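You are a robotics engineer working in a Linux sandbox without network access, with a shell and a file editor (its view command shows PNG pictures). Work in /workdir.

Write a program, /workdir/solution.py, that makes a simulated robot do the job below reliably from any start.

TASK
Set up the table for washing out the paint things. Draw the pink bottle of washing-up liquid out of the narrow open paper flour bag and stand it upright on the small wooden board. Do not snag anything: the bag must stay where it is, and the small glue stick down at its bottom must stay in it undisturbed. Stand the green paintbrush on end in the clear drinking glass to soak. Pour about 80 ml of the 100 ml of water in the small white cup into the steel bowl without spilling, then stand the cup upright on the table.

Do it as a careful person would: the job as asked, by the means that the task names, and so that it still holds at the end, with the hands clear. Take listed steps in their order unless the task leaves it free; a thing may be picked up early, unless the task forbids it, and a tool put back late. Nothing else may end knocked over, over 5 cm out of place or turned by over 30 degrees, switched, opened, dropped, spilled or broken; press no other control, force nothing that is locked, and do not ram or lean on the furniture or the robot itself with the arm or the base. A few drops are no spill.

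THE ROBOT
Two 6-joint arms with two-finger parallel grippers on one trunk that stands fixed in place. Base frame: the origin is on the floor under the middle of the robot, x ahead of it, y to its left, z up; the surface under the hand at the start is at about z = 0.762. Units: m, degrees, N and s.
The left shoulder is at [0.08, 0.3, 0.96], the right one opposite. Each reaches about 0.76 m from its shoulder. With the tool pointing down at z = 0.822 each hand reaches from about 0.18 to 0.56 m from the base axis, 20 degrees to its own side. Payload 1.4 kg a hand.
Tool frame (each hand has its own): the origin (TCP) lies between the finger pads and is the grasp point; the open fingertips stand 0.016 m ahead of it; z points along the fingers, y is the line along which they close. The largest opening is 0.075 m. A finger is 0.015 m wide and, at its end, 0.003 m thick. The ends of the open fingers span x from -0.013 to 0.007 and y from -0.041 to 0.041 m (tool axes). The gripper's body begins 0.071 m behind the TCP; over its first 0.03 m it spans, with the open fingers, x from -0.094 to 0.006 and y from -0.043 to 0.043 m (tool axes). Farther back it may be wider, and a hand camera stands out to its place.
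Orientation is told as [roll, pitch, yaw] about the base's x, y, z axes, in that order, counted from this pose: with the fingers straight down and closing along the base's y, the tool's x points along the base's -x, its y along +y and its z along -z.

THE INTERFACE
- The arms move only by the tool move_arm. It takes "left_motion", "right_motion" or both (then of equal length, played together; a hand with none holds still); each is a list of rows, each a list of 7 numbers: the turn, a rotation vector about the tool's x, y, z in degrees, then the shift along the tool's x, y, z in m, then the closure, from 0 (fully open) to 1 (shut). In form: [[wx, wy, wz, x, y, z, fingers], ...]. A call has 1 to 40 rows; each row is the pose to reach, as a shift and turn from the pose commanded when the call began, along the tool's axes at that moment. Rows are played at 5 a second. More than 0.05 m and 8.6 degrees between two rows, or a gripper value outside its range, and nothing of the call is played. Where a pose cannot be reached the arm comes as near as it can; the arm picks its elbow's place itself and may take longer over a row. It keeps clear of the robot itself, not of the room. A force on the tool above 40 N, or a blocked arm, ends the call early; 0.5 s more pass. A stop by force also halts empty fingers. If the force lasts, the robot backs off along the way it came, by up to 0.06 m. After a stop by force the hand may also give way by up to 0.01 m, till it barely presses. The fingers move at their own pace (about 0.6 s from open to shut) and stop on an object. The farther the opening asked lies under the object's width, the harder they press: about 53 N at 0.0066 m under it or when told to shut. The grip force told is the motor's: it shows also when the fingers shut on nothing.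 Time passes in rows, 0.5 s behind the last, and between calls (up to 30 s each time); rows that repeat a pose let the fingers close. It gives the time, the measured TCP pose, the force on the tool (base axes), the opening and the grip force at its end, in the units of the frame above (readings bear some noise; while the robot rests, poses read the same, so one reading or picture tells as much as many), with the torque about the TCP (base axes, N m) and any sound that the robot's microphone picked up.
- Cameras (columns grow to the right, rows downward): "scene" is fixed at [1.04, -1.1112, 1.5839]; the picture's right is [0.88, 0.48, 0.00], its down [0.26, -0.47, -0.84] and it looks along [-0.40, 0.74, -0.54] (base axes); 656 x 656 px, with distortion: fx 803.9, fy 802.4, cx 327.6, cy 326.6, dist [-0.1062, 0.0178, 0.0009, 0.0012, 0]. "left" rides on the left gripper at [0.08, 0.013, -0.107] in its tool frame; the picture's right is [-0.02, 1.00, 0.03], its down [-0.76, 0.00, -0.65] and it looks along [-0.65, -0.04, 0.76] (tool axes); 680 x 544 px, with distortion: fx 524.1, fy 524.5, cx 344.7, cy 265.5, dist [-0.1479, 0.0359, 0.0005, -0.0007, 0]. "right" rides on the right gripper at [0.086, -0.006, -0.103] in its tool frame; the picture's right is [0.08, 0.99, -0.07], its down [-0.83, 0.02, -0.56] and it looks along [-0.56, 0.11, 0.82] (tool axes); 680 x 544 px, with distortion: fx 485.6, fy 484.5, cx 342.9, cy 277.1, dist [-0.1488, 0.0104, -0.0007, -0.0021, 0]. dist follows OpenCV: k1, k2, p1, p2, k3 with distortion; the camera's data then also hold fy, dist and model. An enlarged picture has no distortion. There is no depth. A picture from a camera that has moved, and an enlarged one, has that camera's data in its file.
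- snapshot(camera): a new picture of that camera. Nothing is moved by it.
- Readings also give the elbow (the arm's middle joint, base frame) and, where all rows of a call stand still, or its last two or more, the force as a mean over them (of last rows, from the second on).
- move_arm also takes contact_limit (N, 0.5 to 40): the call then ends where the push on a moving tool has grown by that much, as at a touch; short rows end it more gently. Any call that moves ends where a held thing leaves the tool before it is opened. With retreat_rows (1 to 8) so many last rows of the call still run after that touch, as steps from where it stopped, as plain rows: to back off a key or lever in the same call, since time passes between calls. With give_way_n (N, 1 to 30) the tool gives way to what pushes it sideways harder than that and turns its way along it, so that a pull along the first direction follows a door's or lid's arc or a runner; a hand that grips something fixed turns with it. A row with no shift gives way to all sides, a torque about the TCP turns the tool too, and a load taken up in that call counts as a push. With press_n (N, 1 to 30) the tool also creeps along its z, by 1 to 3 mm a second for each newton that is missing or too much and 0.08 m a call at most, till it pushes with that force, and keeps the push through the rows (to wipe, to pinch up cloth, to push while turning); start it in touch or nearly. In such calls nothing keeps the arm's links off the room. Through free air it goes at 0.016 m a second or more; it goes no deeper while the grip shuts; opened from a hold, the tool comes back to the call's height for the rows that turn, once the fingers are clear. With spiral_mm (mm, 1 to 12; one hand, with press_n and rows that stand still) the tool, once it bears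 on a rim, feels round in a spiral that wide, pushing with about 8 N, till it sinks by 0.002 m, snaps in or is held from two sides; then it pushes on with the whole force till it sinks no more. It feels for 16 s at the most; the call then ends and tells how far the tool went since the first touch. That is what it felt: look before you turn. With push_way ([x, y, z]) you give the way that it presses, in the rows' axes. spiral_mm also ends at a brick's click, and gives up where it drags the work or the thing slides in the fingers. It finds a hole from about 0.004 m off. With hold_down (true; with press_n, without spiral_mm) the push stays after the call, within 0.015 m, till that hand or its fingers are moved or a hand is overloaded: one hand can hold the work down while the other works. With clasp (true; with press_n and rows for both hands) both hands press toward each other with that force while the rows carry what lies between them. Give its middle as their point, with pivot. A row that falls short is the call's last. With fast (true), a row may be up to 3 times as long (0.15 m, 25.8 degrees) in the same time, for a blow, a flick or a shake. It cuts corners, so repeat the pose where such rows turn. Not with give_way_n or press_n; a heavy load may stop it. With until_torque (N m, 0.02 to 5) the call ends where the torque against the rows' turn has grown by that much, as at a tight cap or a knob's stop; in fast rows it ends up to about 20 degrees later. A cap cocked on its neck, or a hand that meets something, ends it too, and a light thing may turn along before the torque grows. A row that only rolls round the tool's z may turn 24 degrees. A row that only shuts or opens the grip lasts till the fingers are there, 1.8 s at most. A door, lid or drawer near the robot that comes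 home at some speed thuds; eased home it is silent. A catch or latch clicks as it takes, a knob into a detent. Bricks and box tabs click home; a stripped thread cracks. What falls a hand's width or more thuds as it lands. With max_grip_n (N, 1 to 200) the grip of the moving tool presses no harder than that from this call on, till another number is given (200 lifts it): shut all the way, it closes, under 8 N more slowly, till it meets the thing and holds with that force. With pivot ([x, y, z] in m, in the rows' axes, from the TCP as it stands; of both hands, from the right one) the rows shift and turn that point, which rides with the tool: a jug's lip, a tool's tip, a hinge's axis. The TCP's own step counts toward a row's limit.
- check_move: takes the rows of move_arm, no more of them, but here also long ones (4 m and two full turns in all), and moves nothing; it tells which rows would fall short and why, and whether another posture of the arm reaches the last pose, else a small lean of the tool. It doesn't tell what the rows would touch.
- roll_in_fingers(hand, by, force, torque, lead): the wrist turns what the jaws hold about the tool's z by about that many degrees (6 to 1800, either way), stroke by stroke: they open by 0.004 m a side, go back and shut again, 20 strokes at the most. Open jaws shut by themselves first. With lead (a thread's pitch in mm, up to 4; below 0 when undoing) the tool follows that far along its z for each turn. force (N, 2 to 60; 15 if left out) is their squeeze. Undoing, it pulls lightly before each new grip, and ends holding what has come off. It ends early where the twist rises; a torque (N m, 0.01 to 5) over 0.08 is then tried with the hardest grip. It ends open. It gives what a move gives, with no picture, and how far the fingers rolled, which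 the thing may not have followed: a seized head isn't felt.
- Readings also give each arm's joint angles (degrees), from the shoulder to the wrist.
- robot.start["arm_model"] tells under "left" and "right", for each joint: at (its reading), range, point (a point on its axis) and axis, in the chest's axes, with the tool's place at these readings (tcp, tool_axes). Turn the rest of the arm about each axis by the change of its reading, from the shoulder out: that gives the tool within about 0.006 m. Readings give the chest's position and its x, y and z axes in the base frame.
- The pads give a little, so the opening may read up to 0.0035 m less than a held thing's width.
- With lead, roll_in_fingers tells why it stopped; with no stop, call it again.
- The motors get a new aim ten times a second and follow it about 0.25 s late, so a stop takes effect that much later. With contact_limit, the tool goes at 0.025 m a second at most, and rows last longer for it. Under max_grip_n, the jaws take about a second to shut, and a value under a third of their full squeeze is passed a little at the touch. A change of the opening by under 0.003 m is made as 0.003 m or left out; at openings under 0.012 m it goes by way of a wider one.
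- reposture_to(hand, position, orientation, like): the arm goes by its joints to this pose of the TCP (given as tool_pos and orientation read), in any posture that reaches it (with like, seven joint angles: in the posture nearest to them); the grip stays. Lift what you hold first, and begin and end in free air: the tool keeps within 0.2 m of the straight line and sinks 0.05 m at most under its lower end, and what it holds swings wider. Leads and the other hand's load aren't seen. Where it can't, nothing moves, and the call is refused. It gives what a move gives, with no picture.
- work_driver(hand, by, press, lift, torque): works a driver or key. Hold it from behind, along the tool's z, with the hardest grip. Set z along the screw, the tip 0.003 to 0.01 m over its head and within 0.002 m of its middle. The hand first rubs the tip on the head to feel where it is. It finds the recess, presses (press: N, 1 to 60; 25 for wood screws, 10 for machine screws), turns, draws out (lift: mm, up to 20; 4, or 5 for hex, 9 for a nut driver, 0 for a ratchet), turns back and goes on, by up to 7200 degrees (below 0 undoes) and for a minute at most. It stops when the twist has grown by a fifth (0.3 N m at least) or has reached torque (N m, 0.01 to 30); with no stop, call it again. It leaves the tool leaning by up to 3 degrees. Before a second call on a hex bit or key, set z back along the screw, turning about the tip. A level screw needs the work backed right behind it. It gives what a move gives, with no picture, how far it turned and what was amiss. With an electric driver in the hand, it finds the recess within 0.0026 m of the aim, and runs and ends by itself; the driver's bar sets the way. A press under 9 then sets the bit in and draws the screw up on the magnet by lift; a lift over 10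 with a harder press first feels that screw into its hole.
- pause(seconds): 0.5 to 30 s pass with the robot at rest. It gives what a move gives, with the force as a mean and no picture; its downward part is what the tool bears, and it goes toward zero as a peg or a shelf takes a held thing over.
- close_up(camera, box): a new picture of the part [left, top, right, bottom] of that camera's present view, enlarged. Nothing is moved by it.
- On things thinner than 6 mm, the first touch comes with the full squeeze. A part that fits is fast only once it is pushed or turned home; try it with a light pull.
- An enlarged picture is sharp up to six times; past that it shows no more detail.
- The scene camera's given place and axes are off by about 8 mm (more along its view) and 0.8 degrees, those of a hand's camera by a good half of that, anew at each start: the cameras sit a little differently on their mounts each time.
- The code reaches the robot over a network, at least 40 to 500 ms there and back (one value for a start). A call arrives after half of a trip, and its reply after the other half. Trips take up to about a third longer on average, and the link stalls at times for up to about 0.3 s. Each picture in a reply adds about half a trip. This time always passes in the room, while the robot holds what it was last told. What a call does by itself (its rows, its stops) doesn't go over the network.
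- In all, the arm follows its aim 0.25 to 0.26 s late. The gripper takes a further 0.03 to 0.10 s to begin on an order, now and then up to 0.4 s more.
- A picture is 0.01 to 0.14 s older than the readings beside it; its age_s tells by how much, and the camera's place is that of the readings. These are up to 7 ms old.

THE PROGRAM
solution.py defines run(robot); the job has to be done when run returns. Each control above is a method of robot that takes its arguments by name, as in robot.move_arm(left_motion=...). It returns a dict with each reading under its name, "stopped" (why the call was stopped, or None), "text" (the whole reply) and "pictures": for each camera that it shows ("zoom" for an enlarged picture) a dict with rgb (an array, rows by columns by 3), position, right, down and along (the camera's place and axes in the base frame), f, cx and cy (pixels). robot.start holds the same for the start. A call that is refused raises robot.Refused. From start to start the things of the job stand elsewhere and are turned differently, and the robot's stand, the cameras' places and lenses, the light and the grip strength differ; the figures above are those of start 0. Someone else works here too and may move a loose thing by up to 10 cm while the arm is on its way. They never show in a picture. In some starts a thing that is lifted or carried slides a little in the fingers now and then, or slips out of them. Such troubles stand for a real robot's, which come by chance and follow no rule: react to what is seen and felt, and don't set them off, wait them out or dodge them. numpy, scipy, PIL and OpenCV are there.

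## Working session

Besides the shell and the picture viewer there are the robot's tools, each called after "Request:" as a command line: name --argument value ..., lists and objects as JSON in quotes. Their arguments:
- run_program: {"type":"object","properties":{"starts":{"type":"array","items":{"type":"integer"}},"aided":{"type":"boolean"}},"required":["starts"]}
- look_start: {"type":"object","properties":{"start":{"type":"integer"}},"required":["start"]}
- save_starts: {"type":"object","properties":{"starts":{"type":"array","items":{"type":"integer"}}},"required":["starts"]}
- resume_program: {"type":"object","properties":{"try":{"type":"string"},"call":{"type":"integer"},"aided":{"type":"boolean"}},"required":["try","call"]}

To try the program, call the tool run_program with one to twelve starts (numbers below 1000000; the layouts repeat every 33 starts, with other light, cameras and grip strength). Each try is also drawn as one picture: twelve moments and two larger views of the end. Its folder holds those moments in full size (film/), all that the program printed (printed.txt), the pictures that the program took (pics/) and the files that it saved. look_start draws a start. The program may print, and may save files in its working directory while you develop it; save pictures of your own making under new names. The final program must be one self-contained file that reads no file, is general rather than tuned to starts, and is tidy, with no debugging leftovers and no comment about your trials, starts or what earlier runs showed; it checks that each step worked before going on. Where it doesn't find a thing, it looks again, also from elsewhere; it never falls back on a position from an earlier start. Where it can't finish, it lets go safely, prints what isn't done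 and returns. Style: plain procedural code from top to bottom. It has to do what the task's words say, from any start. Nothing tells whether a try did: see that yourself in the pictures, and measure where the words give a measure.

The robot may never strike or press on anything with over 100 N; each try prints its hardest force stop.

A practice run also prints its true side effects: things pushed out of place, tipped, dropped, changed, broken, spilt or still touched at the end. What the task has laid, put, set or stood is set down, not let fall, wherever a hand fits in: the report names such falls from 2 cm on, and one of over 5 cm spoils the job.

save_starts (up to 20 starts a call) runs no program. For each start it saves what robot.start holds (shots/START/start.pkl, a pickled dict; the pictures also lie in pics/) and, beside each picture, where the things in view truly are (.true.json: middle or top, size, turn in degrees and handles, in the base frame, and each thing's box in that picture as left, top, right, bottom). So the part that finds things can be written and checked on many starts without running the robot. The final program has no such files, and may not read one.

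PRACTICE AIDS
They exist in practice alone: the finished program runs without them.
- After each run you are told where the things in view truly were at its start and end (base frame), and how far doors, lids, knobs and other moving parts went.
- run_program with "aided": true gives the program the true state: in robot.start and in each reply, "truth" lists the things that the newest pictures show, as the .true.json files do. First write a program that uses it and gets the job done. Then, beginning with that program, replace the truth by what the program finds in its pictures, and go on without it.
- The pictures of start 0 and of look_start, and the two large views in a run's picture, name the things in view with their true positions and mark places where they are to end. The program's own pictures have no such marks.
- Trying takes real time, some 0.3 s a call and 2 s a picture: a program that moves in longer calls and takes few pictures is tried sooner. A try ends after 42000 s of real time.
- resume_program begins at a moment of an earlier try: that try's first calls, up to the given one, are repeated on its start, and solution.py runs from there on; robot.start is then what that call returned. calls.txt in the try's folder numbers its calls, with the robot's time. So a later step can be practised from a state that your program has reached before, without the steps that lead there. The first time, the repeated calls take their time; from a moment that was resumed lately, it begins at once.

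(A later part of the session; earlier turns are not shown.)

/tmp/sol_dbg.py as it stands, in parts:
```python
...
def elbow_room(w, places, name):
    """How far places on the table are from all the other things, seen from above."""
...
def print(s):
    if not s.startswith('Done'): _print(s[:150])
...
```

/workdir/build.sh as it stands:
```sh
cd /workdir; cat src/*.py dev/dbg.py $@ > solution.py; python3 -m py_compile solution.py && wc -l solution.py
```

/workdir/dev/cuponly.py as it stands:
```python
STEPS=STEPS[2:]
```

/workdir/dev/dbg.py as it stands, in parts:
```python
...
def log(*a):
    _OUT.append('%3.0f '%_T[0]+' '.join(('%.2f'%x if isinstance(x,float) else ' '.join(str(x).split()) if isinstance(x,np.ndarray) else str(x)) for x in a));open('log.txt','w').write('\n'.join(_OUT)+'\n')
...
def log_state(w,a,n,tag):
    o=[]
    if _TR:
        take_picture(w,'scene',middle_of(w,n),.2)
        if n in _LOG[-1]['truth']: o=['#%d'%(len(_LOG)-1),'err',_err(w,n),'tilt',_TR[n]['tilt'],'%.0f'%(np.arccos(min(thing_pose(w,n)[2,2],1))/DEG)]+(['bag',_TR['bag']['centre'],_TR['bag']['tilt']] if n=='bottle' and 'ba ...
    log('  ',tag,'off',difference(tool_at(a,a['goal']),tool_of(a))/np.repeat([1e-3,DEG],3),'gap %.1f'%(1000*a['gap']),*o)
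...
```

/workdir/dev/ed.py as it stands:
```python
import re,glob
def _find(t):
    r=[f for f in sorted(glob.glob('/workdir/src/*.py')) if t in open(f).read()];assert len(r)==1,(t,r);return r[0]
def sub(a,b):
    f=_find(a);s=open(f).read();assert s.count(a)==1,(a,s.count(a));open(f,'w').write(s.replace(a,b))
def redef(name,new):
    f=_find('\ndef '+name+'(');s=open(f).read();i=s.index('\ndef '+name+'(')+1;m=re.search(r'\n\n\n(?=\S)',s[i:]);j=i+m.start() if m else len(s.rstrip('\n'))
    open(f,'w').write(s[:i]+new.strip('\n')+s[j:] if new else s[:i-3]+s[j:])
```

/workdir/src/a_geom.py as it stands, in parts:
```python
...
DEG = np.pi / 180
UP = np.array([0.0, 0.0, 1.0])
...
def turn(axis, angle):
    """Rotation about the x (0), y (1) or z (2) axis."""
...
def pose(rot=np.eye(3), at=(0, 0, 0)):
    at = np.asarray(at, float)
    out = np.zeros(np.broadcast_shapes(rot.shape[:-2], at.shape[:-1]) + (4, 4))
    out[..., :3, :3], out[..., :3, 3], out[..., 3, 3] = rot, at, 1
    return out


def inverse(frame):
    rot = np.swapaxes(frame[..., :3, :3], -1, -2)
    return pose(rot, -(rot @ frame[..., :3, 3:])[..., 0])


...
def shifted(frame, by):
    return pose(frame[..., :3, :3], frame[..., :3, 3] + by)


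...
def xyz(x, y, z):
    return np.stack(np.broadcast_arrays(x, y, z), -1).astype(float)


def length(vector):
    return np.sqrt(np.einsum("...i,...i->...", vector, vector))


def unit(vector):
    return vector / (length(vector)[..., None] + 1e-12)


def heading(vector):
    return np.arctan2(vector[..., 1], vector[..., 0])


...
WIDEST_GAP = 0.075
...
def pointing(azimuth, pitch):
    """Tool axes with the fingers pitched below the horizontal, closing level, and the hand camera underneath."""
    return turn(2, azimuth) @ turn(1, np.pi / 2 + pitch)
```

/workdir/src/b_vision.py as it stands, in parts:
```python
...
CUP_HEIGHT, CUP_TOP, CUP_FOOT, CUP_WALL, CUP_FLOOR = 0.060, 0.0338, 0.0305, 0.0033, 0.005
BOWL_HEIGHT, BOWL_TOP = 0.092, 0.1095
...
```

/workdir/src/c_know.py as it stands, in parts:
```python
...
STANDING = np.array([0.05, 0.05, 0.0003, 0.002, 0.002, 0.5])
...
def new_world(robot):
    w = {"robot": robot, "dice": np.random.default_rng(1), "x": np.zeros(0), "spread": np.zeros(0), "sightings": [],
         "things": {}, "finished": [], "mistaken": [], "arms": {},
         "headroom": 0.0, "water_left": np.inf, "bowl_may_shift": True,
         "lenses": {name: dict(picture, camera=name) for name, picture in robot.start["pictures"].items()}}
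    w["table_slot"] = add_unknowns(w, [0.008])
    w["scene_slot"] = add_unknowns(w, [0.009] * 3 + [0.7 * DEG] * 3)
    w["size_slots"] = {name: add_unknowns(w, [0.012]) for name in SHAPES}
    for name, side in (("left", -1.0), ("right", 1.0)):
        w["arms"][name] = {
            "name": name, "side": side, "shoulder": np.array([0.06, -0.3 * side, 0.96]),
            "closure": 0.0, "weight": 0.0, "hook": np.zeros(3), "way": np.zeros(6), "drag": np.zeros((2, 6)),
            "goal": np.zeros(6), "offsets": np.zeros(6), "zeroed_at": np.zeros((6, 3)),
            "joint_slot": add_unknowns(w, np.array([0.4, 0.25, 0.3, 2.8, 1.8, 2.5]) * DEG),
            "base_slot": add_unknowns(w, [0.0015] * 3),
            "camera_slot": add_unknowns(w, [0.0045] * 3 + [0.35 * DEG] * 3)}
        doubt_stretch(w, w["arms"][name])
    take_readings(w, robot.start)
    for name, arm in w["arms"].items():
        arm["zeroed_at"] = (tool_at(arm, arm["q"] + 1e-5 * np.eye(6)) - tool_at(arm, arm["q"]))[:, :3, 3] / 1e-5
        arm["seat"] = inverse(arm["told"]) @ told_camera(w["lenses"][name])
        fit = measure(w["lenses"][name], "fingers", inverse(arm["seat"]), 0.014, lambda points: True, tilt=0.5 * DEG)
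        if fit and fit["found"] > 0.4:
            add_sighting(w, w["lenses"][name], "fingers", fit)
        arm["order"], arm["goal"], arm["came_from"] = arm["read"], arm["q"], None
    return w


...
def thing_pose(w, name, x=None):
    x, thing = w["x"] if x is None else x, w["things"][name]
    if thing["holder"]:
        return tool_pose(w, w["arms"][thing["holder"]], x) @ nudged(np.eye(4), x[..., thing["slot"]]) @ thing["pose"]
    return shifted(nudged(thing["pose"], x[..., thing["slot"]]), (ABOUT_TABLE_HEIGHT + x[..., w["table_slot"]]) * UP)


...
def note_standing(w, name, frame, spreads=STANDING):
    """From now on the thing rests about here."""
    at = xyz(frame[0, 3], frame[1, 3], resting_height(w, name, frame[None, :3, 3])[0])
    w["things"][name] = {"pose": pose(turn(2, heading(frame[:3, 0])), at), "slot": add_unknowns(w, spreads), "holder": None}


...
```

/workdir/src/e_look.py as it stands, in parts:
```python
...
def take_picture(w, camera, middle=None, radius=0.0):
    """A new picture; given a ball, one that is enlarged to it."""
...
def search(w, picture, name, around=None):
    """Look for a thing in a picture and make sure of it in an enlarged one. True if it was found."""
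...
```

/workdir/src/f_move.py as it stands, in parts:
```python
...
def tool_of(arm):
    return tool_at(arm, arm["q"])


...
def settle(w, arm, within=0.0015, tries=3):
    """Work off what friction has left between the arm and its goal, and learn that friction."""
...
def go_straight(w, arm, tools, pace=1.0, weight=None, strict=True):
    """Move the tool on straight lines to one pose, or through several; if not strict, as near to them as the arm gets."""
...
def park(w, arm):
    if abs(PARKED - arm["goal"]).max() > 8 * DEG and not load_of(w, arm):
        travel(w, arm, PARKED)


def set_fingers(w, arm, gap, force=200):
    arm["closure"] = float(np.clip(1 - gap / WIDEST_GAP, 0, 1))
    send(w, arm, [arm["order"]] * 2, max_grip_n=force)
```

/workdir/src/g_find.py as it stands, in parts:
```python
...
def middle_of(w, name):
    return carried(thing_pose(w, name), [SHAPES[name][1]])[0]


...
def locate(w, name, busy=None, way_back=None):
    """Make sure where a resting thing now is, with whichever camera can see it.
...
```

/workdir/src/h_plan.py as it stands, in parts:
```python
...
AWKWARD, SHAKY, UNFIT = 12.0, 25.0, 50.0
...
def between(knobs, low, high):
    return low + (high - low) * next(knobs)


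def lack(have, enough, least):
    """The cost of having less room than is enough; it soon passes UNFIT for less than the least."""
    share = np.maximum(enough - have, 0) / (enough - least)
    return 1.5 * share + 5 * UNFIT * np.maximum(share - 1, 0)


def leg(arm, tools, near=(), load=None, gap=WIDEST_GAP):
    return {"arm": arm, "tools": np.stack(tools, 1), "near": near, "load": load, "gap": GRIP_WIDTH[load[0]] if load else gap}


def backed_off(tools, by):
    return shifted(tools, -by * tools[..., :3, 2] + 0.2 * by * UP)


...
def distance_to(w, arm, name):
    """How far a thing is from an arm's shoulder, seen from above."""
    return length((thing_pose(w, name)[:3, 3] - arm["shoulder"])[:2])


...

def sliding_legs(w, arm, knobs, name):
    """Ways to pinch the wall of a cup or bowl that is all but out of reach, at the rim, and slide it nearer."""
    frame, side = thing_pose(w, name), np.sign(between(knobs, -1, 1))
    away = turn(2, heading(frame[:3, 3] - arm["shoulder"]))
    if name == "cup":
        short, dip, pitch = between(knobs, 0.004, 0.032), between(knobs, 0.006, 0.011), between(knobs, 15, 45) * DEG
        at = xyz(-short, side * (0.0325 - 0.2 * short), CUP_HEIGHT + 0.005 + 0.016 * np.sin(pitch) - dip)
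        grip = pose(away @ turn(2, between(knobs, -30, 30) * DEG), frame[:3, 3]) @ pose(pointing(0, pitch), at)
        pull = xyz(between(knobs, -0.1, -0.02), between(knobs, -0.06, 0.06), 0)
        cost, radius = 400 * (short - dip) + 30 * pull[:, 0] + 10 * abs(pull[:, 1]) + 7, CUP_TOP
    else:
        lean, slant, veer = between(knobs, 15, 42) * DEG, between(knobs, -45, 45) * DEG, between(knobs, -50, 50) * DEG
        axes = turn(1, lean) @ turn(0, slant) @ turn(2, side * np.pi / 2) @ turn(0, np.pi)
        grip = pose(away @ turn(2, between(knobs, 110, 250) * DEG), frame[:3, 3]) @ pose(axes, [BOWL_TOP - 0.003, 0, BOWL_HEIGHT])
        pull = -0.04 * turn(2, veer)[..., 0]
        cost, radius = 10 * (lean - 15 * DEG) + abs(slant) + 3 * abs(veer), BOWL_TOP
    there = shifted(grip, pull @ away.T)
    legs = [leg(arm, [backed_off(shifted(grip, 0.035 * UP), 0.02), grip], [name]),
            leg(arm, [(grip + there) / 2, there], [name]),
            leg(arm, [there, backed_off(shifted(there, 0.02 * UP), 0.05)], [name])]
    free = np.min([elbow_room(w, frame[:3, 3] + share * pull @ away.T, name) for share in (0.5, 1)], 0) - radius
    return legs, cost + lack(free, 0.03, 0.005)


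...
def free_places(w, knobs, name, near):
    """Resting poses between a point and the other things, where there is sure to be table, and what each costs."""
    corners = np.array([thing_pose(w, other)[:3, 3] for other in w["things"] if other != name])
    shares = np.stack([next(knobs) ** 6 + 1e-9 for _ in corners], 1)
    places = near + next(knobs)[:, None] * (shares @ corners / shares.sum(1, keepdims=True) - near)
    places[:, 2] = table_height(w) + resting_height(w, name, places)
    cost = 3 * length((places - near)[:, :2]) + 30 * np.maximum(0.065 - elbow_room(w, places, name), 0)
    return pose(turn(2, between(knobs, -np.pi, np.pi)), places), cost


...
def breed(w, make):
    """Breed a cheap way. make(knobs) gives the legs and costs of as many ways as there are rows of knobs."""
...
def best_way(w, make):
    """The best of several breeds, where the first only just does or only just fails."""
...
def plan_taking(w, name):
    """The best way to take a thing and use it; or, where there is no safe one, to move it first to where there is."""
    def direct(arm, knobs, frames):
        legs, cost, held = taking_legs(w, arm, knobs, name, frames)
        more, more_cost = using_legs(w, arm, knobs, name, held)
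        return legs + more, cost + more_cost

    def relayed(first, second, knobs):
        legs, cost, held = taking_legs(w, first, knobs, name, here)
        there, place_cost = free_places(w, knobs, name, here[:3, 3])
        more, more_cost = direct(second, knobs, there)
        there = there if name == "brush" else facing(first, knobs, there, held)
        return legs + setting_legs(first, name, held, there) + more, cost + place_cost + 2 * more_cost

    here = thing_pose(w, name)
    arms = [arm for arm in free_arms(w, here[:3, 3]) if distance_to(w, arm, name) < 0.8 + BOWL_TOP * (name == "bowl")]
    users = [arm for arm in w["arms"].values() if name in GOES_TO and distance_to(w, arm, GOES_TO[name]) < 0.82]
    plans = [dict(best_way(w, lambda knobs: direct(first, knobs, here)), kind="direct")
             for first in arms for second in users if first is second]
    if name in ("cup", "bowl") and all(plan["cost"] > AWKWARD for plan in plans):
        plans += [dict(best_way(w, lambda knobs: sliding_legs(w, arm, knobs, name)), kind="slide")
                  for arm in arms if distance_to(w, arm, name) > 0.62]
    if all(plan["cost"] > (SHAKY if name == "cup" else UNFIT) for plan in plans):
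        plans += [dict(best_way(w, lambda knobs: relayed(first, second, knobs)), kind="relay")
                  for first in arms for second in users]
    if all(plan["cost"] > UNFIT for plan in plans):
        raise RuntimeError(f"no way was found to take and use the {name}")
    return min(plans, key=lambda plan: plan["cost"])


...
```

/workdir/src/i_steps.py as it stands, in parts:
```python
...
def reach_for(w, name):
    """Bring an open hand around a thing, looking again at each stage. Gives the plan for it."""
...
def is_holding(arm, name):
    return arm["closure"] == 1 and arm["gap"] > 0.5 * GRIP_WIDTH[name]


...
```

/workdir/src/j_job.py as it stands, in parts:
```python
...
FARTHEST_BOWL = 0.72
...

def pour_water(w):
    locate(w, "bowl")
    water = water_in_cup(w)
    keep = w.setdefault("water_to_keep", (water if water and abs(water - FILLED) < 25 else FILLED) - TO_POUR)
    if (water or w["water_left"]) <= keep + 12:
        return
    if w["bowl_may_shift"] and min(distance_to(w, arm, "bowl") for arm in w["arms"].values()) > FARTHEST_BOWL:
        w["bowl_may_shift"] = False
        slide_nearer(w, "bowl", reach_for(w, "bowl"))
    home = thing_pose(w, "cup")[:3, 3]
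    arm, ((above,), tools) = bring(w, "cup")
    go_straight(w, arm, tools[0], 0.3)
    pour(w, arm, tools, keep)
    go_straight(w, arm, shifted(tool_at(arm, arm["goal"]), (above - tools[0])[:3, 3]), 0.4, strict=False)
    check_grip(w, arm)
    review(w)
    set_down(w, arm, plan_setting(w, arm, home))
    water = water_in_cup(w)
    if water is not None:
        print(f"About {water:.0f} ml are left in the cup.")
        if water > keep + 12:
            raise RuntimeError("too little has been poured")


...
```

```bash
cd /workdir; grep -n "bowl_may_shift" src/*.py | cut -c1-220; grep -n "^STANDING" src/*.py; sed -n '/^def locate/,/^def survey/p' src/g_find.py | head -70; python3 - <<'E'
exec(open('/workdir/dev/ed.py').read())
redef('sliding_legs','''
def among_things(w, knobs, name):
    """Points between the other things, where there is sure to be table."""
    corners = np.array([thing_pose(w, other)[:3, 3] for other in w["things"] if other != name])
    shares = np.stack([next(knobs) ** 6 + 1e-9 for _ in corners], 1)
    return shares @ corners / shares.sum(1, keepdims=True)


def bowl_slack(w):
    """How much farther the bowl may be slid if it is to keep its place to within four centimetres."""
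    at = thing_pose(w, "bowl")[:2, 3]
    return 0.038 - length(at - w.get("bowl_home", at))


def sliding_legs(w, arm, knobs, name, by_wall):
    """Ways to slide a cup or bowl that is all but out of reach nearer, held across its body or by its wall at the rim.

    The cup strays from the other things by less than its foot's radius, so it can't go over the table's edge.
    """
    here, side = thing_pose(w, name)[:3, 3], np.sign(between(knobs, -1, 1))
    away = turn(2, heading(here - arm["shoulder"]))
    if name == "cup":
        pitch = between(knobs, 15, 45) * DEG
        if by_wall:
            short, dip = between(knobs, 0.008, 0.032), between(knobs, 0.006, 0.011)
            at = xyz(-short, side * (0.0325 - 0.2 * short), CUP_HEIGHT + 0.005 + 0.016 * np.sin(pitch) - dip)
            cost = 400 * (short - dip) + 7
        else:
            at = xyz(-between(knobs, 0, 0.014), 0, between(knobs, 0.03, 0.05))
            cost = 100 * at[:, 2] + (at[:, 0] / 0.007) ** 2
        grip = pose(away @ turn(2, between(knobs, -30, 30) * DEG), here) @ pose(pointing(0, pitch), at)
        pull = between(knobs, 0, 0.08)[:, None] * unit((among_things(w, knobs, name) - here) * [1, 1, 0])
        pull -= 0.025 * turn(2, between(knobs, -90, 90) * DEG) @ away[:, 0]
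        cost, radius = cost + 30 * pull @ away[:, 0] + 10 * abs(pull @ away[:, 1]), CUP_TOP
    else:
        lean, slant, veer = between(knobs, 15, 42) * DEG, between(knobs, -45, 45) * DEG, between(knobs, -50, 50) * DEG
        axes = turn(1, lean) @ turn(0, slant) @ turn(2, side * np.pi / 2) @ turn(0, np.pi)
        grip = pose(away @ turn(2, between(knobs, 110, 250) * DEG), here) @ pose(axes, [BOWL_TOP - 0.003, 0, BOWL_HEIGHT])
        pull = -np.clip(bowl_slack(w), 0, 0.028) * turn(2, veer) @ away[:, 0]
        cost, radius = 10 * (lean - 15 * DEG) + abs(slant) + 3 * abs(veer), BOWL_TOP
    there = shifted(grip, pull)
    ready = backed_off(shifted(grip, 0.035 * UP), 0.02) if by_wall else backed_off(grip, 0.075)
    legs = [leg(arm, [ready, grip], [name]),
            leg(arm, [(grip + there) / 2, there], [name]),
            leg(arm, [there, backed_off(shifted(there, 0.02 * UP), 0.05)], [name])]
    free = np.min([elbow_room(w, here + share * pull, name) for share in (0.5, 1)], 0) - radius
    return legs, cost + lack(free, 0.03, 0.005)
''')
sub('''    """Resting poses between a point and the other things, where there is sure to be table, and what each costs."""
    corners = np.array([thing_pose(w, other)[:3, 3] for other in w["things"] if other != name])
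    shares = np.stack([next(knobs) ** 6 + 1e-9 for _ in corners], 1)
    places = near + next(knobs)[:, None] * (shares @ corners / shares.sum(1, keepdims=True) - near)
''','''    """Resting poses between a point and the other things, and what each costs."""
    places = near + (among_things(w, knobs, name) - near) * next(knobs)[:, None]
''')
sub('''    if name in ("cup", "bowl") and all(plan["cost"] > AWKWARD for plan in plans):
        plans += [dict(best_way(w, lambda knobs: sliding_legs(w, arm, knobs, name)), kind="slide")
                  for arm in arms if distance_to(w, arm, name) > 0.62]
''','''    for by_wall in {"cup": (False, True), "bowl": (True,)}.get(name, ()):
        if all(plan["cost"] > (SHAKY if by_wall else AWKWARD) for plan in plans):
            plans += [dict(best_way(w, lambda knobs: sliding_legs(w, arm, knobs, name, by_wall)), kind="slide", by_wall=by_wall)
                      for arm in arms if distance_to(w, arm, name) > 0.62]
''')
redef('slide_nearer','''
def pinch_wall(w, arm, name, grip):
    """Close on a wall in small steps, as a quick pinch jerks the vessel round; reach lower after a miss. Gives the shift."""
    for lower in (0.0, 0.003, 0.006):
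        if lower:
            set_fingers(w, arm, 0.06)
            go_straight(w, arm, shifted(grip, -lower * UP), 0.2)
            settle(w, arm)
        log_state(w, arm, name, "at wall")  #DBG
        for millimetres in (24, 21, 18, 16, 14, *range(12, 2, -1), 0):
            set_fingers(w, arm, millimetres / 1000, 15 if name == "cup" else 8)
            log_step(w, arm, name, millimetres)  #DBG
        if arm["gap"] > 0.001:
            return -lower * UP
    raise RuntimeError(f"the fingers missed the {name}'s wall")


def slide_nearer(w, name, plan):
    """Close gently on the cup or bowl, draw it over the table and let it go."""
    arm, ((_, grip), _, (there, away)) = plan["arm"], plan["tools"]
    if plan["by_wall"]:
        there = shifted(there, pinch_wall(w, arm, name, grip))
    else:
        log_step(w, arm, name, "open")  #DBG
        set_fingers(w, arm, 0.0, 15)
        log_step(w, arm, name, "shut")  #DBG
        if not is_holding(arm, name):
            raise RuntimeError(f"the fingers missed the {name}")
    held = inverse(tool_of(arm)) @ thing_pose(w, name)
    go_straight(w, arm, there, 0.12)
    note_standing(w, name, tool_of(arm) @ held, STANDING * [0.25, 0.25, 1, 1, 1, 1])
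    log_step(w, arm, name, "slid")  #DBG
    set_fingers(w, arm, arm["gap"] + 0.045, 15)
    log_step(w, arm, name, "free")  #DBG
    go_straight(w, arm, away, 0.3)
    set_fingers(w, arm, WIDEST_GAP)
''')
sub('''def pour_water(w):
''','''def draw_bowl_nearer(w):
    """Where the bowl stands too far off to pour into, slide it a little, measuring after each pull how far it has come."""
    while w["pulls_left"] and bowl_slack(w) > 0.008:
        if min(distance_to(w, arm, "bowl") for arm in w["arms"].values()) < FARTHEST_BOWL:
            return
        w["pulls_left"] -= 1
        plan = reach_for(w, "bowl")
        w.setdefault("bowl_home", thing_pose(w, "bowl")[:2, 3])
        slide_nearer(w, "bowl", plan)
        park(w, plan["arm"])
        locate(w, "bowl")
        log("T slack", 1000 * bowl_slack(w))  #DBG


def pour_water(w):
''')
sub('''    if w["bowl_may_shift"] and min(distance_to(w, arm, "bowl") for arm in w["arms"].values()) > FARTHEST_BOWL:
        w["bowl_may_shift"] = False
        slide_nearer(w, "bowl", reach_for(w, "bowl"))
''','''    draw_bowl_nearer(w)
''')
sub('"bowl_may_shift": True','"pulls_left": 2')
open('/workdir/dev/dbg.py','a').write('''
def log_step(w,arm,n,tag):
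    o=[]
    if _TR:
        take_picture(w,'scene',middle_of(w,n),.2)
        if n not in _LOG[-1]['truth']: take_picture(w,arm['name'])
        t=_TR[n];o=['#%d'%(len(_LOG)-1),1000*np.array(t['centre']),int(t['yaw']),'tilt',t['tilt'],'tcp',1000*(tool_of(arm)[:3,3]-t['centre'])]
    log('T',tag,'gap %.1f'%(1000*arm['gap']),*o)
''')
E
sed -i "s/{p\['kind'\]}\"/{p['kind']} {p.get('by_wall','')}\"/" dev/b.py
(python3 dev/b.py 5 13 17 0 27 > v/a.txt 2>&1 & python3 dev/b.py 9 31 29 > v/b.txt 2>&1; wait; cat v/a.txt v/b.txt)
```

```text
src/c_know.py:35:         "headroom": 0.0, "water_left": np.inf, "bowl_may_shift": True,
src/j_job.py:152:    if w["bowl_may_shift"] and min(distance_to(w, arm, "bowl") for arm in w["arms"].values()) > FARTHEST_BOWL:
src/j_job.py:153:        w["bowl_may_shift"] = False
src/c_know.py:9:STANDING = np.array([0.05, 0.05, 0.0003, 0.002, 0.002, 0.5])
def locate(w, name, busy=None, way_back=None):
    """Make sure where a resting thing now is, with whichever camera can see it.

    The busy arm stays as it is, unless the thing has gone: then it may clear the view by going back to a posture.
    """
    if name not in w["things"]:
        raise RuntimeError(f"the {name} was not found")
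    idle = [arm["name"] for arm in free_arms(w, middle_of(w, name)) if arm is not busy]
    verdicts = {}
    for camera in ([busy["name"]] if busy else []) + ["scene"] + idle:
        if camera in idle and share_in_sight(w, camera, name) < 0.8:
            aim_camera(w, w["arms"][camera], name, middle_of(w, name))
        verdicts[camera] = look_at(w, camera, name)
        if verdicts[camera] == "there":
            return
    log("  not confirmed:", name, verdicts)  #DBG
    cameras = [camera for camera in verdicts if share_in_sight(w, camera, name) > 0.75 or "gone" in verdicts.values()]
    if not any(search_nearby(w, camera, name) for camera in cameras) and "gone" in verdicts.values():
        if way_back is None:
            del w["things"][name]
            raise RuntimeError(f"the {name} is no longer where it was")
        travel(w, busy, way_back, 0.5)
        locate(w, name, busy)
 5 r 13.4 slide True p19 z62 sh35 by[-92.  46.] > r 4.1 direct  p38 z21 sh2 psi-54 off14 h165-162 7s
13 r 8.7 slide False p28 z50 sh8 by[-60.  67.] > r 4.9 direct  p39 z21 sh7 psi-61 off18 h133-94 14s
17 r 15.6 slide True p24 z61 sh39 by[-87. -46.] > r 7.0 direct  p40 z22 sh7 psi-62 off44 h155-127 13s
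 0 BOWL 1.5 [ -0.  69.  37.  33. 114.  46.] at[-80. -70.  92.] lean16 r 7.1 direct  p39 z21 sh6 psi63 off50 h157-121 6s
27 r 8.8 direct  p29 z40 sh2 psi41 off7 h132-110 6s
 9 r 12.3 slide False p25 z50 sh13 by[-82. -56.] > r 7.5 direct  p38 z21 sh7 psi65 off52 h163-133 52s
31 l 1.1 slide False p37 z30 sh0 by[-105.    1.] > r 5.2 direct  p40 z21 sh6 psi60 off32 h142-129 17s
29 BOWL 3.7 [ -3.  71.  37.  26. 115.  59.] at[-93. -52.  92.] lean29 r 15.6 direct  p33 z33 sh7 psi-70 off58 h158-117 10s
```

```bash
cd /workdir; bash build.sh dev/cuponly.py
```

```text
2192 solution.py
```

Request:
run_program --starts '[1993,42,64,38,215,1980,62]' --aided true

```text
start 1993: the program ran to its end; ended at 243 s after 189 calls; force stops 0; side effects: none; picture: runs/041_start1993/film.png
truly, at the start (base frame, m): washing-up liquid middle [0.577, 0.167, 0.882], turned -44.0 degrees; breakfast board middle [0.452, 0.293, 0.772], turned 140.0 degrees; paintbrush middle [0.457, 0.035, 0.773], turned 89.0 degrees; glass top [0.762, 0.175, 0.775], turned -70.0 degrees; paint cup middle [0.789, -0.332, 0.796], turned 44.0 degrees; steel bowl middle [0.701, -0.078, 0.812], turned -49.0 degrees; bag of flour middle [0.587, 0.157, 0.86], turned -44.0 degrees; glass middle [0.762, 0.175, 0.814], turned -70.0 degrees
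truly, at the end (base frame, m): washing-up liquid middle [0.577, 0.167, 0.882], turned -44.0 degrees; breakfast board middle [0.452, 0.293, 0.772], turned 140.0 degrees; paintbrush middle [0.457, 0.035, 0.773], turned 89.0 degrees; glass top [0.762, 0.175, 0.775], turned -70.0 degrees; paint cup middle [0.737, -0.276, 0.796], turned 45.0 degrees; steel bowl middle [0.701, -0.078, 0.812], turned -49.0 degrees; wall table top [1.365, 0.781, 0.766], turned -40.0 degrees; bag of flour middle [0.587, 0.157, 0.86], turned -44.0 degrees
About 20 ml are left in the cup.

start 42: the program ran to its end; ended at 308 s after 174 calls; force stops 0; side effects: none; picture: runs/041_start42/film.png
truly, at the start (base frame, m): washing-up liquid middle [0.618, 0.275, 0.872], turned -87.0 degrees; breakfast board middle [0.615, 0.408, 0.763], turned -80.0 degrees; paintbrush middle [0.491, 0.113, 0.763], turned 29.0 degrees; glass top [0.396, -0.262, 0.766], turned 29.0 degrees; paint cup middle [0.654, 0.15, 0.787], turned -105.0 degrees; steel bowl middle [0.746, -0.103, 0.803], turned 37.0 degrees; glass middle [0.396, -0.262, 0.805], turned 29.0 degrees; bag of flour middle [0.619, 0.26, 0.851], turned -87.0 degrees
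truly, at the end (base frame, m): washing-up liquid middle [0.618, 0.275, 0.872], turned -87.0 degrees; breakfast board middle [0.615, 0.408, 0.763], turned -80.0 degrees; paintbrush middle [0.491, 0.113, 0.763], turned 29.0 degrees; glass top [0.396, -0.262, 0.766], turned 29.0 degrees; paint cup middle [0.634, 0.111, 0.787], turned -81.0 degrees; steel bowl middle [0.746, -0.103, 0.803], turned 37.0 degrees; wall table top [1.616, 0.106, 0.757], turned -84.0 degrees; glass middle [0.396, -0.262, 0.805], turned 29.0 degrees; bag of flour middle [0.619, 0.26, 0.851], turned -87.0 degrees
About 19 ml are left in the cup.

start 64: the program ran to its end; ended at 254 s after 161 calls; force stops 0; side effects: none; picture: runs/041_start64/film.png
truly, at the start (base frame, m): washing-up liquid middle [0.608, 0.222, 0.885], turned -93.0 degrees; breakfast board middle [0.689, 0.386, 0.776], turned 113.0 degrees; paintbrush middle [0.48, 0.236, 0.776], turned 125.0 degrees; glass top [0.505, -0.225, 0.779], turned 81.0 degrees; paint cup middle [0.693, 0.066, 0.8], turned 165.0 degrees; steel bowl middle [0.732, -0.188, 0.816], turned -8.0 degrees; glass middle [0.505, -0.225, 0.818], turned 81.0 degrees; bag of flour middle [0.607, 0.207, 0.864], turned -93.0 degrees
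truly, at the end (base frame, m): washing-up liquid middle [0.608, 0.222, 0.885], turned -93.0 degrees; breakfast board middle [0.689, 0.386, 0.776], turned 113.0 degrees; paintbrush middle [0.48, 0.236, 0.776], turned 125.0 degrees; paint cup middle [0.646, 0.036, 0.8], turned 162.0 degrees; steel bowl middle [0.732, -0.188, 0.816], turned -8.0 degrees; wall table top [1.587, 0.001, 0.77], turned -89.0 degrees; glass middle [0.505, -0.225, 0.818], turned 81.0 degrees; bag of flour middle [0.607, 0.207, 0.864], turned -93.0 degrees
About 20 ml are left in the cup.

start 38: the program ran to its end; ended at 344 s after 233 calls; force stops 0; side effects: none; picture: runs/041_start38/film.png
truly, at the start (base frame, m): washing-up liquid middle [0.695, 0.078, 0.873], turned -95.0 degrees; breakfast board middle [0.77, 0.28, 0.764], turned -96.0 degrees; paintbrush middle [0.535, -0.094, 0.764], turned 113.0 degrees; glass top [0.503, -0.233, 0.767], turned -102.0 degrees; paint cup middle [0.815, -0.176, 0.788], turned -142.0 degrees; steel bowl middle [0.685, -0.394, 0.804], turned -8.0 degrees; glass middle [0.503, -0.233, 0.806], turned -102.0 degrees; bag of flour middle [0.693, 0.063, 0.852], turned -95.0 degrees
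truly, at the end (base frame, m): washing-up liquid middle [0.695, 0.078, 0.873], turned -95.0 degrees; breakfast board middle [0.77, 0.28, 0.764], turned -96.0 degrees; paintbrush middle [0.535, -0.094, 0.764], turned 113.0 degrees; glass top [0.503, -0.233, 0.767], turned -102.0 degrees; paint cup middle [0.731, -0.159, 0.788], turned -167.0 degrees; steel bowl middle [0.685, -0.394, 0.804], turned -8.0 degrees; wall table top [1.476, -0.064, 0.758], turned -91.0 degrees; glass middle [0.503, -0.233, 0.806], turned -102.0 degrees
About 19 ml are left in the cup.

start 215: the program ran to its end; ended at 333 s after 222 calls; force stops 0; side effects: none; picture: runs/041_start215/film.png
truly, at the start (base frame, m): washing-up liquid middle [0.647, 0.099, 0.869], turned -93.0 degrees; breakfast board middle [0.656, 0.336, 0.759], turned -165.0 degrees; paintbrush middle [0.438, -0.076, 0.76], turned -127.0 degrees; glass top [0.475, -0.41, 0.762], turned -17.0 degrees; paint cup middle [0.763, -0.006, 0.783], turned 94.0 degrees; steel bowl middle [0.754, -0.243, 0.799], turned -17.0 degrees; glass middle [0.475, -0.41, 0.801], turned -17.0 degrees; bag of flour middle [0.646, 0.084, 0.847], turned -93.0 degrees
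truly, at the end (base frame, m): washing-up liquid middle [0.647, 0.099, 0.869], turned -93.0 degrees; breakfast board middle [0.656, 0.336, 0.759], turned -165.0 degrees; paintbrush middle [0.438, -0.076, 0.76], turned -127.0 degrees; glass top [0.475, -0.41, 0.762], turned -17.0 degrees; paint cup middle [0.706, -0.049, 0.783], turned 119.0 degrees; steel bowl middle [0.754, -0.243, 0.799], turned -17.0 degrees; wall table top [1.564, -0.02, 0.753], turned -89.0 degrees; glass middle [0.475, -0.41, 0.801], turned -17.0 degrees
About 19 ml are left in the cup.

start 1980: the program ran to its end; ended at 327 s after 254 calls; force stops 0; side effects: none; picture: runs/041_start1980/film.png
truly, at the start (base frame, m): washing-up liquid middle [0.626, 0.025, 0.878], turned -85.0 degrees; breakfast board middle [0.724, 0.238, 0.768], turned -26.0 degrees; paintbrush middle [0.442, -0.113, 0.769], turned -154.0 degrees; glass top [0.419, -0.296, 0.771], turned 50.0 degrees; paint cup middle [0.652, -0.131, 0.792], turned -92.0 degrees; steel bowl middle [0.794, -0.268, 0.808], turned -100.0 degrees; glass middle [0.419, -0.296, 0.81], turned 50.0 degrees; bag of flour middle [0.628, 0.01, 0.856], turned -85.0 degrees
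truly, at the end (base frame, m): washing-up liquid middle [0.626, 0.025, 0.878], turned -85.0 degrees; breakfast board middle [0.724, 0.238, 0.768], turned -26.0 degrees; paintbrush middle [0.442, -0.113, 0.769], turned -154.0 degrees; glass top [0.419, -0.296, 0.771], turned 50.0 degrees; paint cup middle [0.648, -0.122, 0.792], turned -83.0 degrees; steel bowl middle [0.751, -0.264, 0.808], turned -85.0 degrees; wall table top [1.603, 0.216, 0.762], turned -81.0 degrees; glass middle [0.419, -0.296, 0.81], turned 50.0 degrees
Trouble: the right arm was stopped (stopped in row 2 (right hand): the held thing left the tool; the commanded pose is now the measured one).
About 18 ml are left in the cup.

start 62: the program ran to its end; ended at 462 s after 298 calls; force stops 0; side effects: none; picture: runs/041_start62/film.png
truly, at the start (base frame, m): washing-up liquid middle [0.635, 0.021, 0.884], turned -85.0 degrees; breakfast board middle [0.63, 0.195, 0.774], turned -84.0 degrees; paintbrush middle [0.452, -0.129, 0.775], turned 28.0 degrees; paint cup middle [0.567, -0.435, 0.799], turned 19.0 degrees; steel bowl middle [0.831, -0.317, 0.815], turned 50.0 degrees; bag of flour middle [0.637, 0.006, 0.862], turned -85.0 degrees; glass middle [0.747, -0.056, 0.817], turned -61.0 degrees
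truly, at the end (base frame, m): washing-up liquid middle [0.635, 0.021, 0.884], turned -85.0 degrees; breakfast board middle [0.63, 0.195, 0.774], turned -84.0 degrees; paintbrush middle [0.452, -0.129, 0.775], turned 28.0 degrees; glass top [0.747, -0.056, 0.777], turned -61.0 degrees; paint cup middle [0.57, -0.435, 0.799], turned 43.0 degrees; steel bowl middle [0.834, -0.339, 0.815], turned 35.0 degrees; wall table top [1.636, -0.057, 0.768], turned -81.0 degrees
Trouble: the right arm was stopped (stopped in row 1 (right hand): the held thing left the tool; the commanded pose is now the measured one).
Trouble: no way was found to take and use the cup.
Trouble: no way was found to take and use the cup.
About 19 ml are left in the cup.
```

```bash
cd /workdir; cat > tl <<'E'
#!/usr/bin/env python3
import sys,glob,re
for d in sorted(glob.glob('/workdir/runs/%03d_*'%int(sys.argv[1]))):
    print('--',d[-9:]);last=None
    for l in open(d+'/log.txt'):
        if not re.search(' T |TROUBLE|Error| plan ',l): continue
        m=re.search(r'#\d+ (.*) tcp',l);k=m and m.group(1)
        if k and k==last and re.search(r' T [1-9]',l): continue
        last=k;print(re.sub(r' +',' ',re.sub(r'\.(\D)',r'\1',l.rstrip()))[:100])
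E
chmod +x tl; ./tl 41
```

```text
-- start1980
 41 plan bowl right 1.26 slide [ -0.9 65.4 44.1 29.5 113.3 44.5]
 73 T 24 gap 23.1 #27 [ 794 -268 808] -100 tilt 0 tcp [-80.2 -71.4 52.3]
 90 T 7 gap 7.3 #37 [ 788 -263 808] -94 tilt 0 tcp [-72.8 -76.4 52.8]
 94 TROUBLE pour_water the right arm was stopped (stopped in row 2 (right hand): the held thing left
117 plan bowl right 1.39 slide [ -3.2 66.1 43.2 26.6 104.9 35.2]
150 T 24 gap 24.1 #57 [ 788 -262 808] -93 tilt 0 tcp [-70.2 -85.8 39.3]
151 T 21 gap 19.9 #58 [ 788 -263 808] -93 tilt 0 tcp [-69.8 -84.5 39.5]
153 T 18 gap 19.2 #59 [ 787 -263 808] -93 tilt 0 tcp [-68.2 -84.5 39.6]
157 T 12 gap 11.2 #62 [ 786 -264 808] -93 tilt 0 tcp [-66.7 -83.1 39.8]
161 T 10 gap 10.9 #64 [ 785 -265 808] -93 tilt 0 tcp [-66.3 -82.2 38.2]
163 T 9 gap 10.5 #65 [ 785 -266 808] -93 tilt 0 tcp [-66.4 -81.5 38 ]
165 T 8 gap 8.8 #66 [ 780 -263 808] -89 tilt 0 tcp [-61.2 -84.2 39.1]
170 T 5 gap 5.3 #69 [ 781 -263 808] -86 tilt 0 tcp [-60 -86.4 41.4]
172 T 4 gap 4.2 #70 [ 780 -261 809] -84 tilt 2 tcp [-56.6 -86.6 44.5]
174 T 3 gap 4.9 #71 [ 778 -262 808] -84 tilt 0 tcp [-56.9 -86.2 40.9]
175 T 0 gap 4.9 #72 [ 778 -262 808] -84 tilt 0 tcp [-56.5 -86.2 41.2]
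180 T slid gap 4.9 #73 [ 751 -264 808] -85 tilt 0 tcp [-58.5 -86 43.2]
182 T free gap 49.7 #74 [ 751 -264 808] -85 tilt 0 tcp [-60.7 -84.7 41.3]
191 T slack -3.78
191 plan cup right 5.43 direct [ 17.8 56.4 82.5 -9 100.5 8.8]
-- start1993
 62 plan cup right 8.20 slide [-2.5 74.1 45.2 -0.3 91.6 0.8]
 99 T open gap 74.9 #55 [ 789 -332 796] 44 tilt 0 tcp [-8.1 -3.3 24.7]
101 T shut gap 67.3 #56 [ 788 -335 796] 44 tilt 0 tcp [-6.6 0.1 26.3]
112 T slid gap 67.3 #57 [ 732 -302 796] 44 tilt 0 tcp [-7.1 3.1 26.3]
114 T free gap 74.9 #58 [ 732 -301 796] 44 tilt 0 tcp [-9 2.1 24.2]
123 plan cup right 5.51 direct [-0.2 67.7 55.7 8.3 90.7 0.6]
-- _start215
 51 plan cup right 12.01 slide [22.5 83.2 33 -3.8 97.6 3.4]
 93 T 24 gap 24.0 #28 [763 -6 783] 95 tilt 0 tcp [-11.2 -29.9 39.4]
111 T 8 gap 10.1 #37 [762 -5 783] 95 tilt 0 tcp [-10.2 -30.9 39.4]
114 T 7 gap 7.2 #38 [760 -4 783] 100 tilt 0 tcp [ -6.7 -32 41.6]
118 T 5 gap 4.6 #40 [758 -4 783] 104 tilt 0 tcp [ -5 -31.7 42.1]
123 T 0 gap 0.0 #43 [758 -5 783] 106 tilt 0 tcp [ -3.7 -30.5 45.2]
135 T 24 gap 24.5 #45 [757 -7 783] 109 tilt 0 tcp [ -6.2 -30.8 35.1]
137 T 21 gap 21.4 #46 [757 -8 783] 110 tilt 0 tcp [ -5.8 -29.2 35.2]
153 T 8 gap 7.7 #54 [750 -8 783] 127 tilt 0 tcp [ 1.5 -29.2 36.5]
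159 T 5 gap 5.3 #57 [750 -9 783] 128 tilt 0 tcp [ 1.3 -27.7 36.9]
163 T 3 gap 3.4 #59 [750 -9 784] 129 tilt 0 tcp [ 1.4 -29.3 35.7]
165 T 0 gap 3.4 #60 [750 -9 784] 129 tilt 0 tcp [ 1.4 -29.3 35.7]
178 T slid gap 2.6 #61 [669 -66 784] 126 tilt 1 tcp [ -0.5 -30.7 37.6]
181 T free gap 47.5 #62 [668 -66 783] 126 tilt 0 tcp [ 0.2 -29.5 38.6]
193 plan cup right 5.73 direct [20.5 64 68.5 -4.3 86.6 -2.2]
-- 1_start38
 51 plan cup right 17.09 slide [ 8.7 84.8 28.4 0.7 77.2 -5.3]
 91 T 24 gap 25.1 #28 [ 814 -175 788] -146 tilt 0 tcp [-37.1 15.5 40.1]
 93 T 21 gap 22.0 #29 [ 813 -175 788] -146 tilt 0 tcp [-36.5 15.6 40.4]
 94 T 18 gap 18.9 #30 [ 813 -174 788] -146 tilt 0 tcp [-36.8 14.6 39.7]
 98 T 14 gap 13.0 #32 [ 813 -174 788] -147 tilt 0 tcp [-37 14.6 39.8]
101 T 11 gap 11.5 #34 [ 812 -174 788] -147 tilt 0 tcp [-36 14.6 40.8]
104 T 10 gap 11.5 #35 [ 812 -174 788] -148 tilt 0 tcp [-35.3 15 41.2]
106 T 9 gap 9.6 #36 [ 812 -174 788] -150 tilt 0 tcp [-35.5 15.6 40.7]
110 T 7 gap 8.7 #38 [ 811 -174 788] -152 tilt 0 tcp [-35.2 15.3 41.1]
113 T 6 gap 5.9 #39 [ 812 -176 788] -161 tilt 0 tcp [-35 20 43.9]
116 T 4 gap 4.3 #41 [ 810 -175 788] -163 tilt 0 tcp [-33 17.5 43.5]
118 T 3 gap 4.0 #42 [ 811 -175 788] -165 tilt 0 tcp [-35.1 18.8 43.6]
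120 T 0 gap 0.0 #43 [ 811 -175 788] -165 tilt 0 tcp [-34.7 18.7 44.3]
131 T 24 gap 24.2 #45 [ 812 -176 788] -166 tilt 0 tcp [-29.2 13.8 35.5]
133 T 21 gap 21.1 #46 [ 811 -177 788] -168 tilt 0 tcp [-28.6 15 36.8]
135 T 18 gap 18.3 #47 [ 811 -178 788] -171 tilt 0 tcp [-28.2 16.3 36.9]
136 T 16 gap 15.5 #48 [ 811 -179 788] -173 tilt 0 tcp [-27.9 16.8 37.3]
140 T 12 gap 12.7 #50 [ 810 -181 788] -179 tilt 0 tcp [-26.8 19.9 36.4]
142 T 11 gap 11.5 #51 [ 809 -183 788] 177 tilt 0 tcp [-26.6 21.1 37.9]
144 T 10 gap 9.6 #52 [ 807 -186 788] 170 tilt 0 tcp [-24.5 24.2 37.5]
151 T 7 gap 6.5 #55 [ 799 -194 788] 146 tilt 0 tcp [-16.6 29.9 34.6]
152 T 6 gap 6.5 #56 [ 797 -194 788] 146 tilt 0 tcp [-15.5 29.8 34.6]
154 T 5 gap 6.5 #57 [ 798 -194 788] 146 tilt 0 tcp [-16.5 29.8 34.6]
157 T 3 gap 6.2 #59 [ 798 -195 788] 146 tilt 0 tcp [-16.5 30.8 34.6]
159 T 0 gap 6.2 #60 [ 798 -195 788] 146 tilt 0 tcp [-16.5 30.8 34.6]
167 T slid gap 6.2 #61 [ 756 -208 788] 147 tilt 0 tcp [-16.7 26.8 32.6]
170 T free gap 50.8 #62 [ 756 -209 788] 147 tilt 0 tcp [-16.7 29 32.2]
184 plan cup right 9.67 direct [ 11.6 82.2 31.9 11 109.2 12.8]
-- 1_start42
 54 plan cup right 7.05 slide [36.5 81.7 36.7 -5.5 87.6 -0.4]
113 T open gap 75.0 #34 [654 150 787] -105 tilt 0 tcp [-7.4 -5.3 22.3]
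115 T shut gap 66.2 #35 [653 151 787] -105 tilt 0 tcp [-6.2 -5.2 22 ]
128 T slid gap 66.2 #36 [595 68 787] -105 tilt 0 tcp [-6.3 -5.9 21.7]
130 T free gap 75.0 #37 [595 68 787] -105 tilt 0 tcp [-5.8 -6.6 21.7]
141 plan cup right 6.63 direct [ 37.6 64 69.9 -6.7 104.3 11 ]
-- 1_start62
 47 plan bowl right 4.87 slide [ 0.1 72.4 36.7 21.1 66.1 -63.2]
 79 T 24 gap 24.2 #29 [ 838 -321 815] 50 tilt 0 tcp [-100 56.5 59.9]
 81 T 21 gap 20.2 #30 [ 840 -321 815] 50 tilt 0 tcp [-102 56.8 56.3]
 82 T 18 gap 16.3 #31 [ 840 -322 815] 50 tilt 0 tcp [-102.3 57.9 55.9]
 85 T 14 gap 13.2 #33 [ 842 -322 815] 50 tilt 0 tcp [-104.4 58.1 55.1]
 88 T 11 gap 10.3 #35 [ 843 -323 815] 50 tilt 0 tcp [-105.6 58.9 55.2]
 94 T 8 gap 7.7 #38 [ 844 -324 815] 49 tilt 0 tcp [-106.4 60.2 55.5]
 99 T 5 gap 5.0 #41 [ 844 -330 816] 46 tilt 2 tcp [-105.3 65.2 52.6]
100 TROUBLE pour_water the right arm was stopped (stopped in row 1 (right hand): the held thing left
128 plan bowl right 5.53 slide [ -4.3 73.5 36.5 17.7 113.6 65.5]
162 T 24 gap 24.0 #60 [ 841 -334 815] 44 tilt 0 tcp [-102 -44.7 40.1]
167 T 16 gap 15.1 #63 [ 841 -334 815] 43 tilt 0 tcp [-100.8 -45.4 42.9]
170 T 12 gap 11.3 #65 [ 841 -335 815] 43 tilt 0 tcp [-99.4 -44.2 45.4]
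173 T 10 gap 10.6 #67 [ 840 -335 815] 43 tilt 0 tcp [-99 -43.4 46.2]
175 T 9 gap 9.8 #68 [ 839 -336 815] 43 tilt 1 tcp [-98.7 -42.5 42.9]
178 T 7 gap 7.7 #70 [ 844 -338 816] 40 tilt 2 tcp [-103.1 -40.9 43.2]
182 T 5 gap 6.0 #72 [ 843 -335 819] 42 tilt 6 tcp [-102.8 -44.9 37.2]
184 T 4 gap 4.8 #73 [ 842 -338 820] 40 tilt 7 tcp [-104.6 -41.5 35.9]
186 T 0 gap 4.8 #75 [ 842 -338 820] 40 tilt 7 tcp [-104.6 -41.5 35.9]
191 T slid gap 4.1 #76 [ 823 -339 823] 39 tilt 12 tcp [-105.3 -43.7 27.3]
193 T free gap 48.5 #77 [ 834 -338 815] 35 tilt 0 tcp [-115.4 -43.5 36.1]
202 T slack 17.44
202 TROUBLE pour_water no way was found to take and use the cup
244 TROUBLE pour_water no way was found to take and use the cup
283 plan cup right 44.68 direct [ -3.8 47.3 100.7 -14.5 133.4 32.3]
-- 1_start64
 45 plan cup left 0.87 slide [ 25.2 71.8 46.3 14.2 113 19.5]
 85 T open gap 75.0 #28 [693 66 800] 165 tilt 0 tcp [-0.9 -0.2 2.3]
 88 T shut gap 61.2 #29 [692 67 800] 165 tilt 0 tcp [-1.9 0 3.1]
100 T slid gap 61.2 #30 [592 76 800] 165 tilt 1 tcp [-2.5 -1 3.5]
101 T free gap 75.0 #31 [592 76 800] 165 tilt 0 tcp [-2.2 -2.1 5.2]
112 plan cup right 5.60 direct [34.8 66.6 58.5 5.9 89.5 0.2]
```

```bash
cd /workdir
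python3 - <<'E'
exec(open('/workdir/dev/ed.py').read())
sub('''        for millimetres in (24, 21, 18, 16, 14, *range(12, 2, -1), 0):
            set_fingers(w, arm, millimetres / 1000, 15 if name == "cup" else 8)
            log_step(w, arm, name, millimetres)  #DBG
''','''        for gap in GAPS:
            set_fingers(w, arm, gap, 15 if name == "cup" else 8)
        log_step(w, arm, name, "pinched")  #DBG
''')
sub('log_state(w, arm, name, "at wall")','log_step(w, arm, name, "at wall")')
sub('''            short, dip = between(knobs, 0.008, 0.032), between(knobs, 0.006, 0.011)
            at = xyz(-short, side * (0.0325 - 0.2 * short),''','''            short, dip = between(knobs, 0.014, 0.032), between(knobs, 0.006, 0.011)
            at = xyz(-short, side * (0.035 - 0.23 * short),''')
E
cat > dev/pinchtest.py <<'E'
def _legs(w,arm,knobs):
    here=thing_pose(w,'cup')[:3,3];away=turn(2,heading(here-arm['shoulder']));side=np.sign(between(knobs,-1,1))
    pitch=between(knobs,15,45)*DEG;aside=between(knobs,-30,30)*DEG;short,dip=between(knobs,.027,.032),between(knobs,.006,.011)
    grip=pose(away@turn(2,aside),here)@pose(pointing(0,pitch),xyz(-short,side*(.035-.23*short),CUP_HEIGHT+.005+.016*np.sin(pitch)-dip))
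    there=grip
    return [leg(arm,[backed_off(shifted(grip,.035*UP),.02),grip],['cup']),leg(arm,[(grip+there)/2,there],['cup']),leg(arm,[there,backed_off(shifted(there,.02*UP),.05)],['cup'])],400*(short-dip)+10*abs(pitch-22*DEG)
def plan_taking(w,name):
    return dict(breed(w,lambda k:_legs(w,w['arms']['right'],k)),kind='slide',by_wall=True)
def test(w):
    slide_nearer(w,'cup',reach_for(w,'cup'))
STEPS=(('x',test,'t'),)*6
E
echo "GAPS=(0.024,0.018,0.012,0.0)" > /tmp/ga.py; echo "GAPS=np.linspace(0.0224,0,8)" > /tmp/gb.py; bash build.sh dev/pinchtest.py /tmp/ga.py
```

```text
2203 solution.py
```

Request:
run_program --starts '[38,215]' --aided true

```text
start 38: the program ran to its end; ended at 377 s after 253 calls; force stops 0; side effects: spilled 6 ml or g; something was spilt; picture: runs/042_start38/film.png
truly, at the start (base frame, m): washing-up liquid middle [0.695, 0.078, 0.873], turned -95.0 degrees; breakfast board middle [0.77, 0.28, 0.764], turned -96.0 degrees; paintbrush middle [0.535, -0.094, 0.764], turned 113.0 degrees; glass top [0.503, -0.233, 0.767], turned -102.0 degrees; paint cup middle [0.815, -0.176, 0.788], turned -142.0 degrees; steel bowl middle [0.685, -0.394, 0.804], turned -8.0 degrees; glass middle [0.503, -0.233, 0.806], turned -102.0 degrees; bag of flour middle [0.693, 0.063, 0.852], turned -95.0 degrees
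truly, at the end (base frame, m): washing-up liquid middle [0.695, 0.078, 0.873], turned -95.0 degrees; breakfast board middle [0.77, 0.28, 0.764], turned -96.0 degrees; paintbrush middle [0.535, -0.094, 0.764], turned 113.0 degrees; paint cup middle [0.727, -0.209, 0.788], turned 99.0 degrees; steel bowl middle [0.685, -0.394, 0.804], turned -8.0 degrees; wall table top [1.476, -0.064, 0.758], turned -91.0 degrees; glass middle [0.495, -0.243, 0.806], turned -129.0 degrees

start 215: the program ran to its end; ended at 440 s after 282 calls; force stops 0; side effects: spilled 4 ml or g; something was spilt; picture: runs/042_start215/film.png
truly, at the start (base frame, m): washing-up liquid middle [0.647, 0.099, 0.869], turned -93.0 degrees; breakfast board middle [0.656, 0.336, 0.759], turned -165.0 degrees; paintbrush middle [0.438, -0.076, 0.76], turned -127.0 degrees; glass top [0.475, -0.41, 0.762], turned -17.0 degrees; paint cup middle [0.763, -0.006, 0.783], turned 94.0 degrees; steel bowl middle [0.754, -0.243, 0.799], turned -17.0 degrees; glass middle [0.475, -0.41, 0.801], turned -17.0 degrees; bag of flour middle [0.646, 0.084, 0.847], turned -93.0 degrees
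truly, at the end (base frame, m): washing-up liquid middle [0.647, 0.099, 0.869], turned -93.0 degrees; breakfast board middle [0.656, 0.336, 0.759], turned -165.0 degrees; paintbrush middle [0.438, -0.076, 0.76], turned -127.0 degrees; glass top [0.475, -0.41, 0.762], turned -17.0 degrees; paint cup middle [0.584, -0.081, 0.783], turned -75.0 degrees; steel bowl middle [0.754, -0.243, 0.799], turned -17.0 degrees; wall table top [1.564, -0.02, 0.753], turned -89.0 degrees; glass middle [0.475, -0.41, 0.801], turned -17.0 degrees
Trouble: the right arm was stopped (out of reach).
Trouble: the right arm was stopped (out of reach).
```

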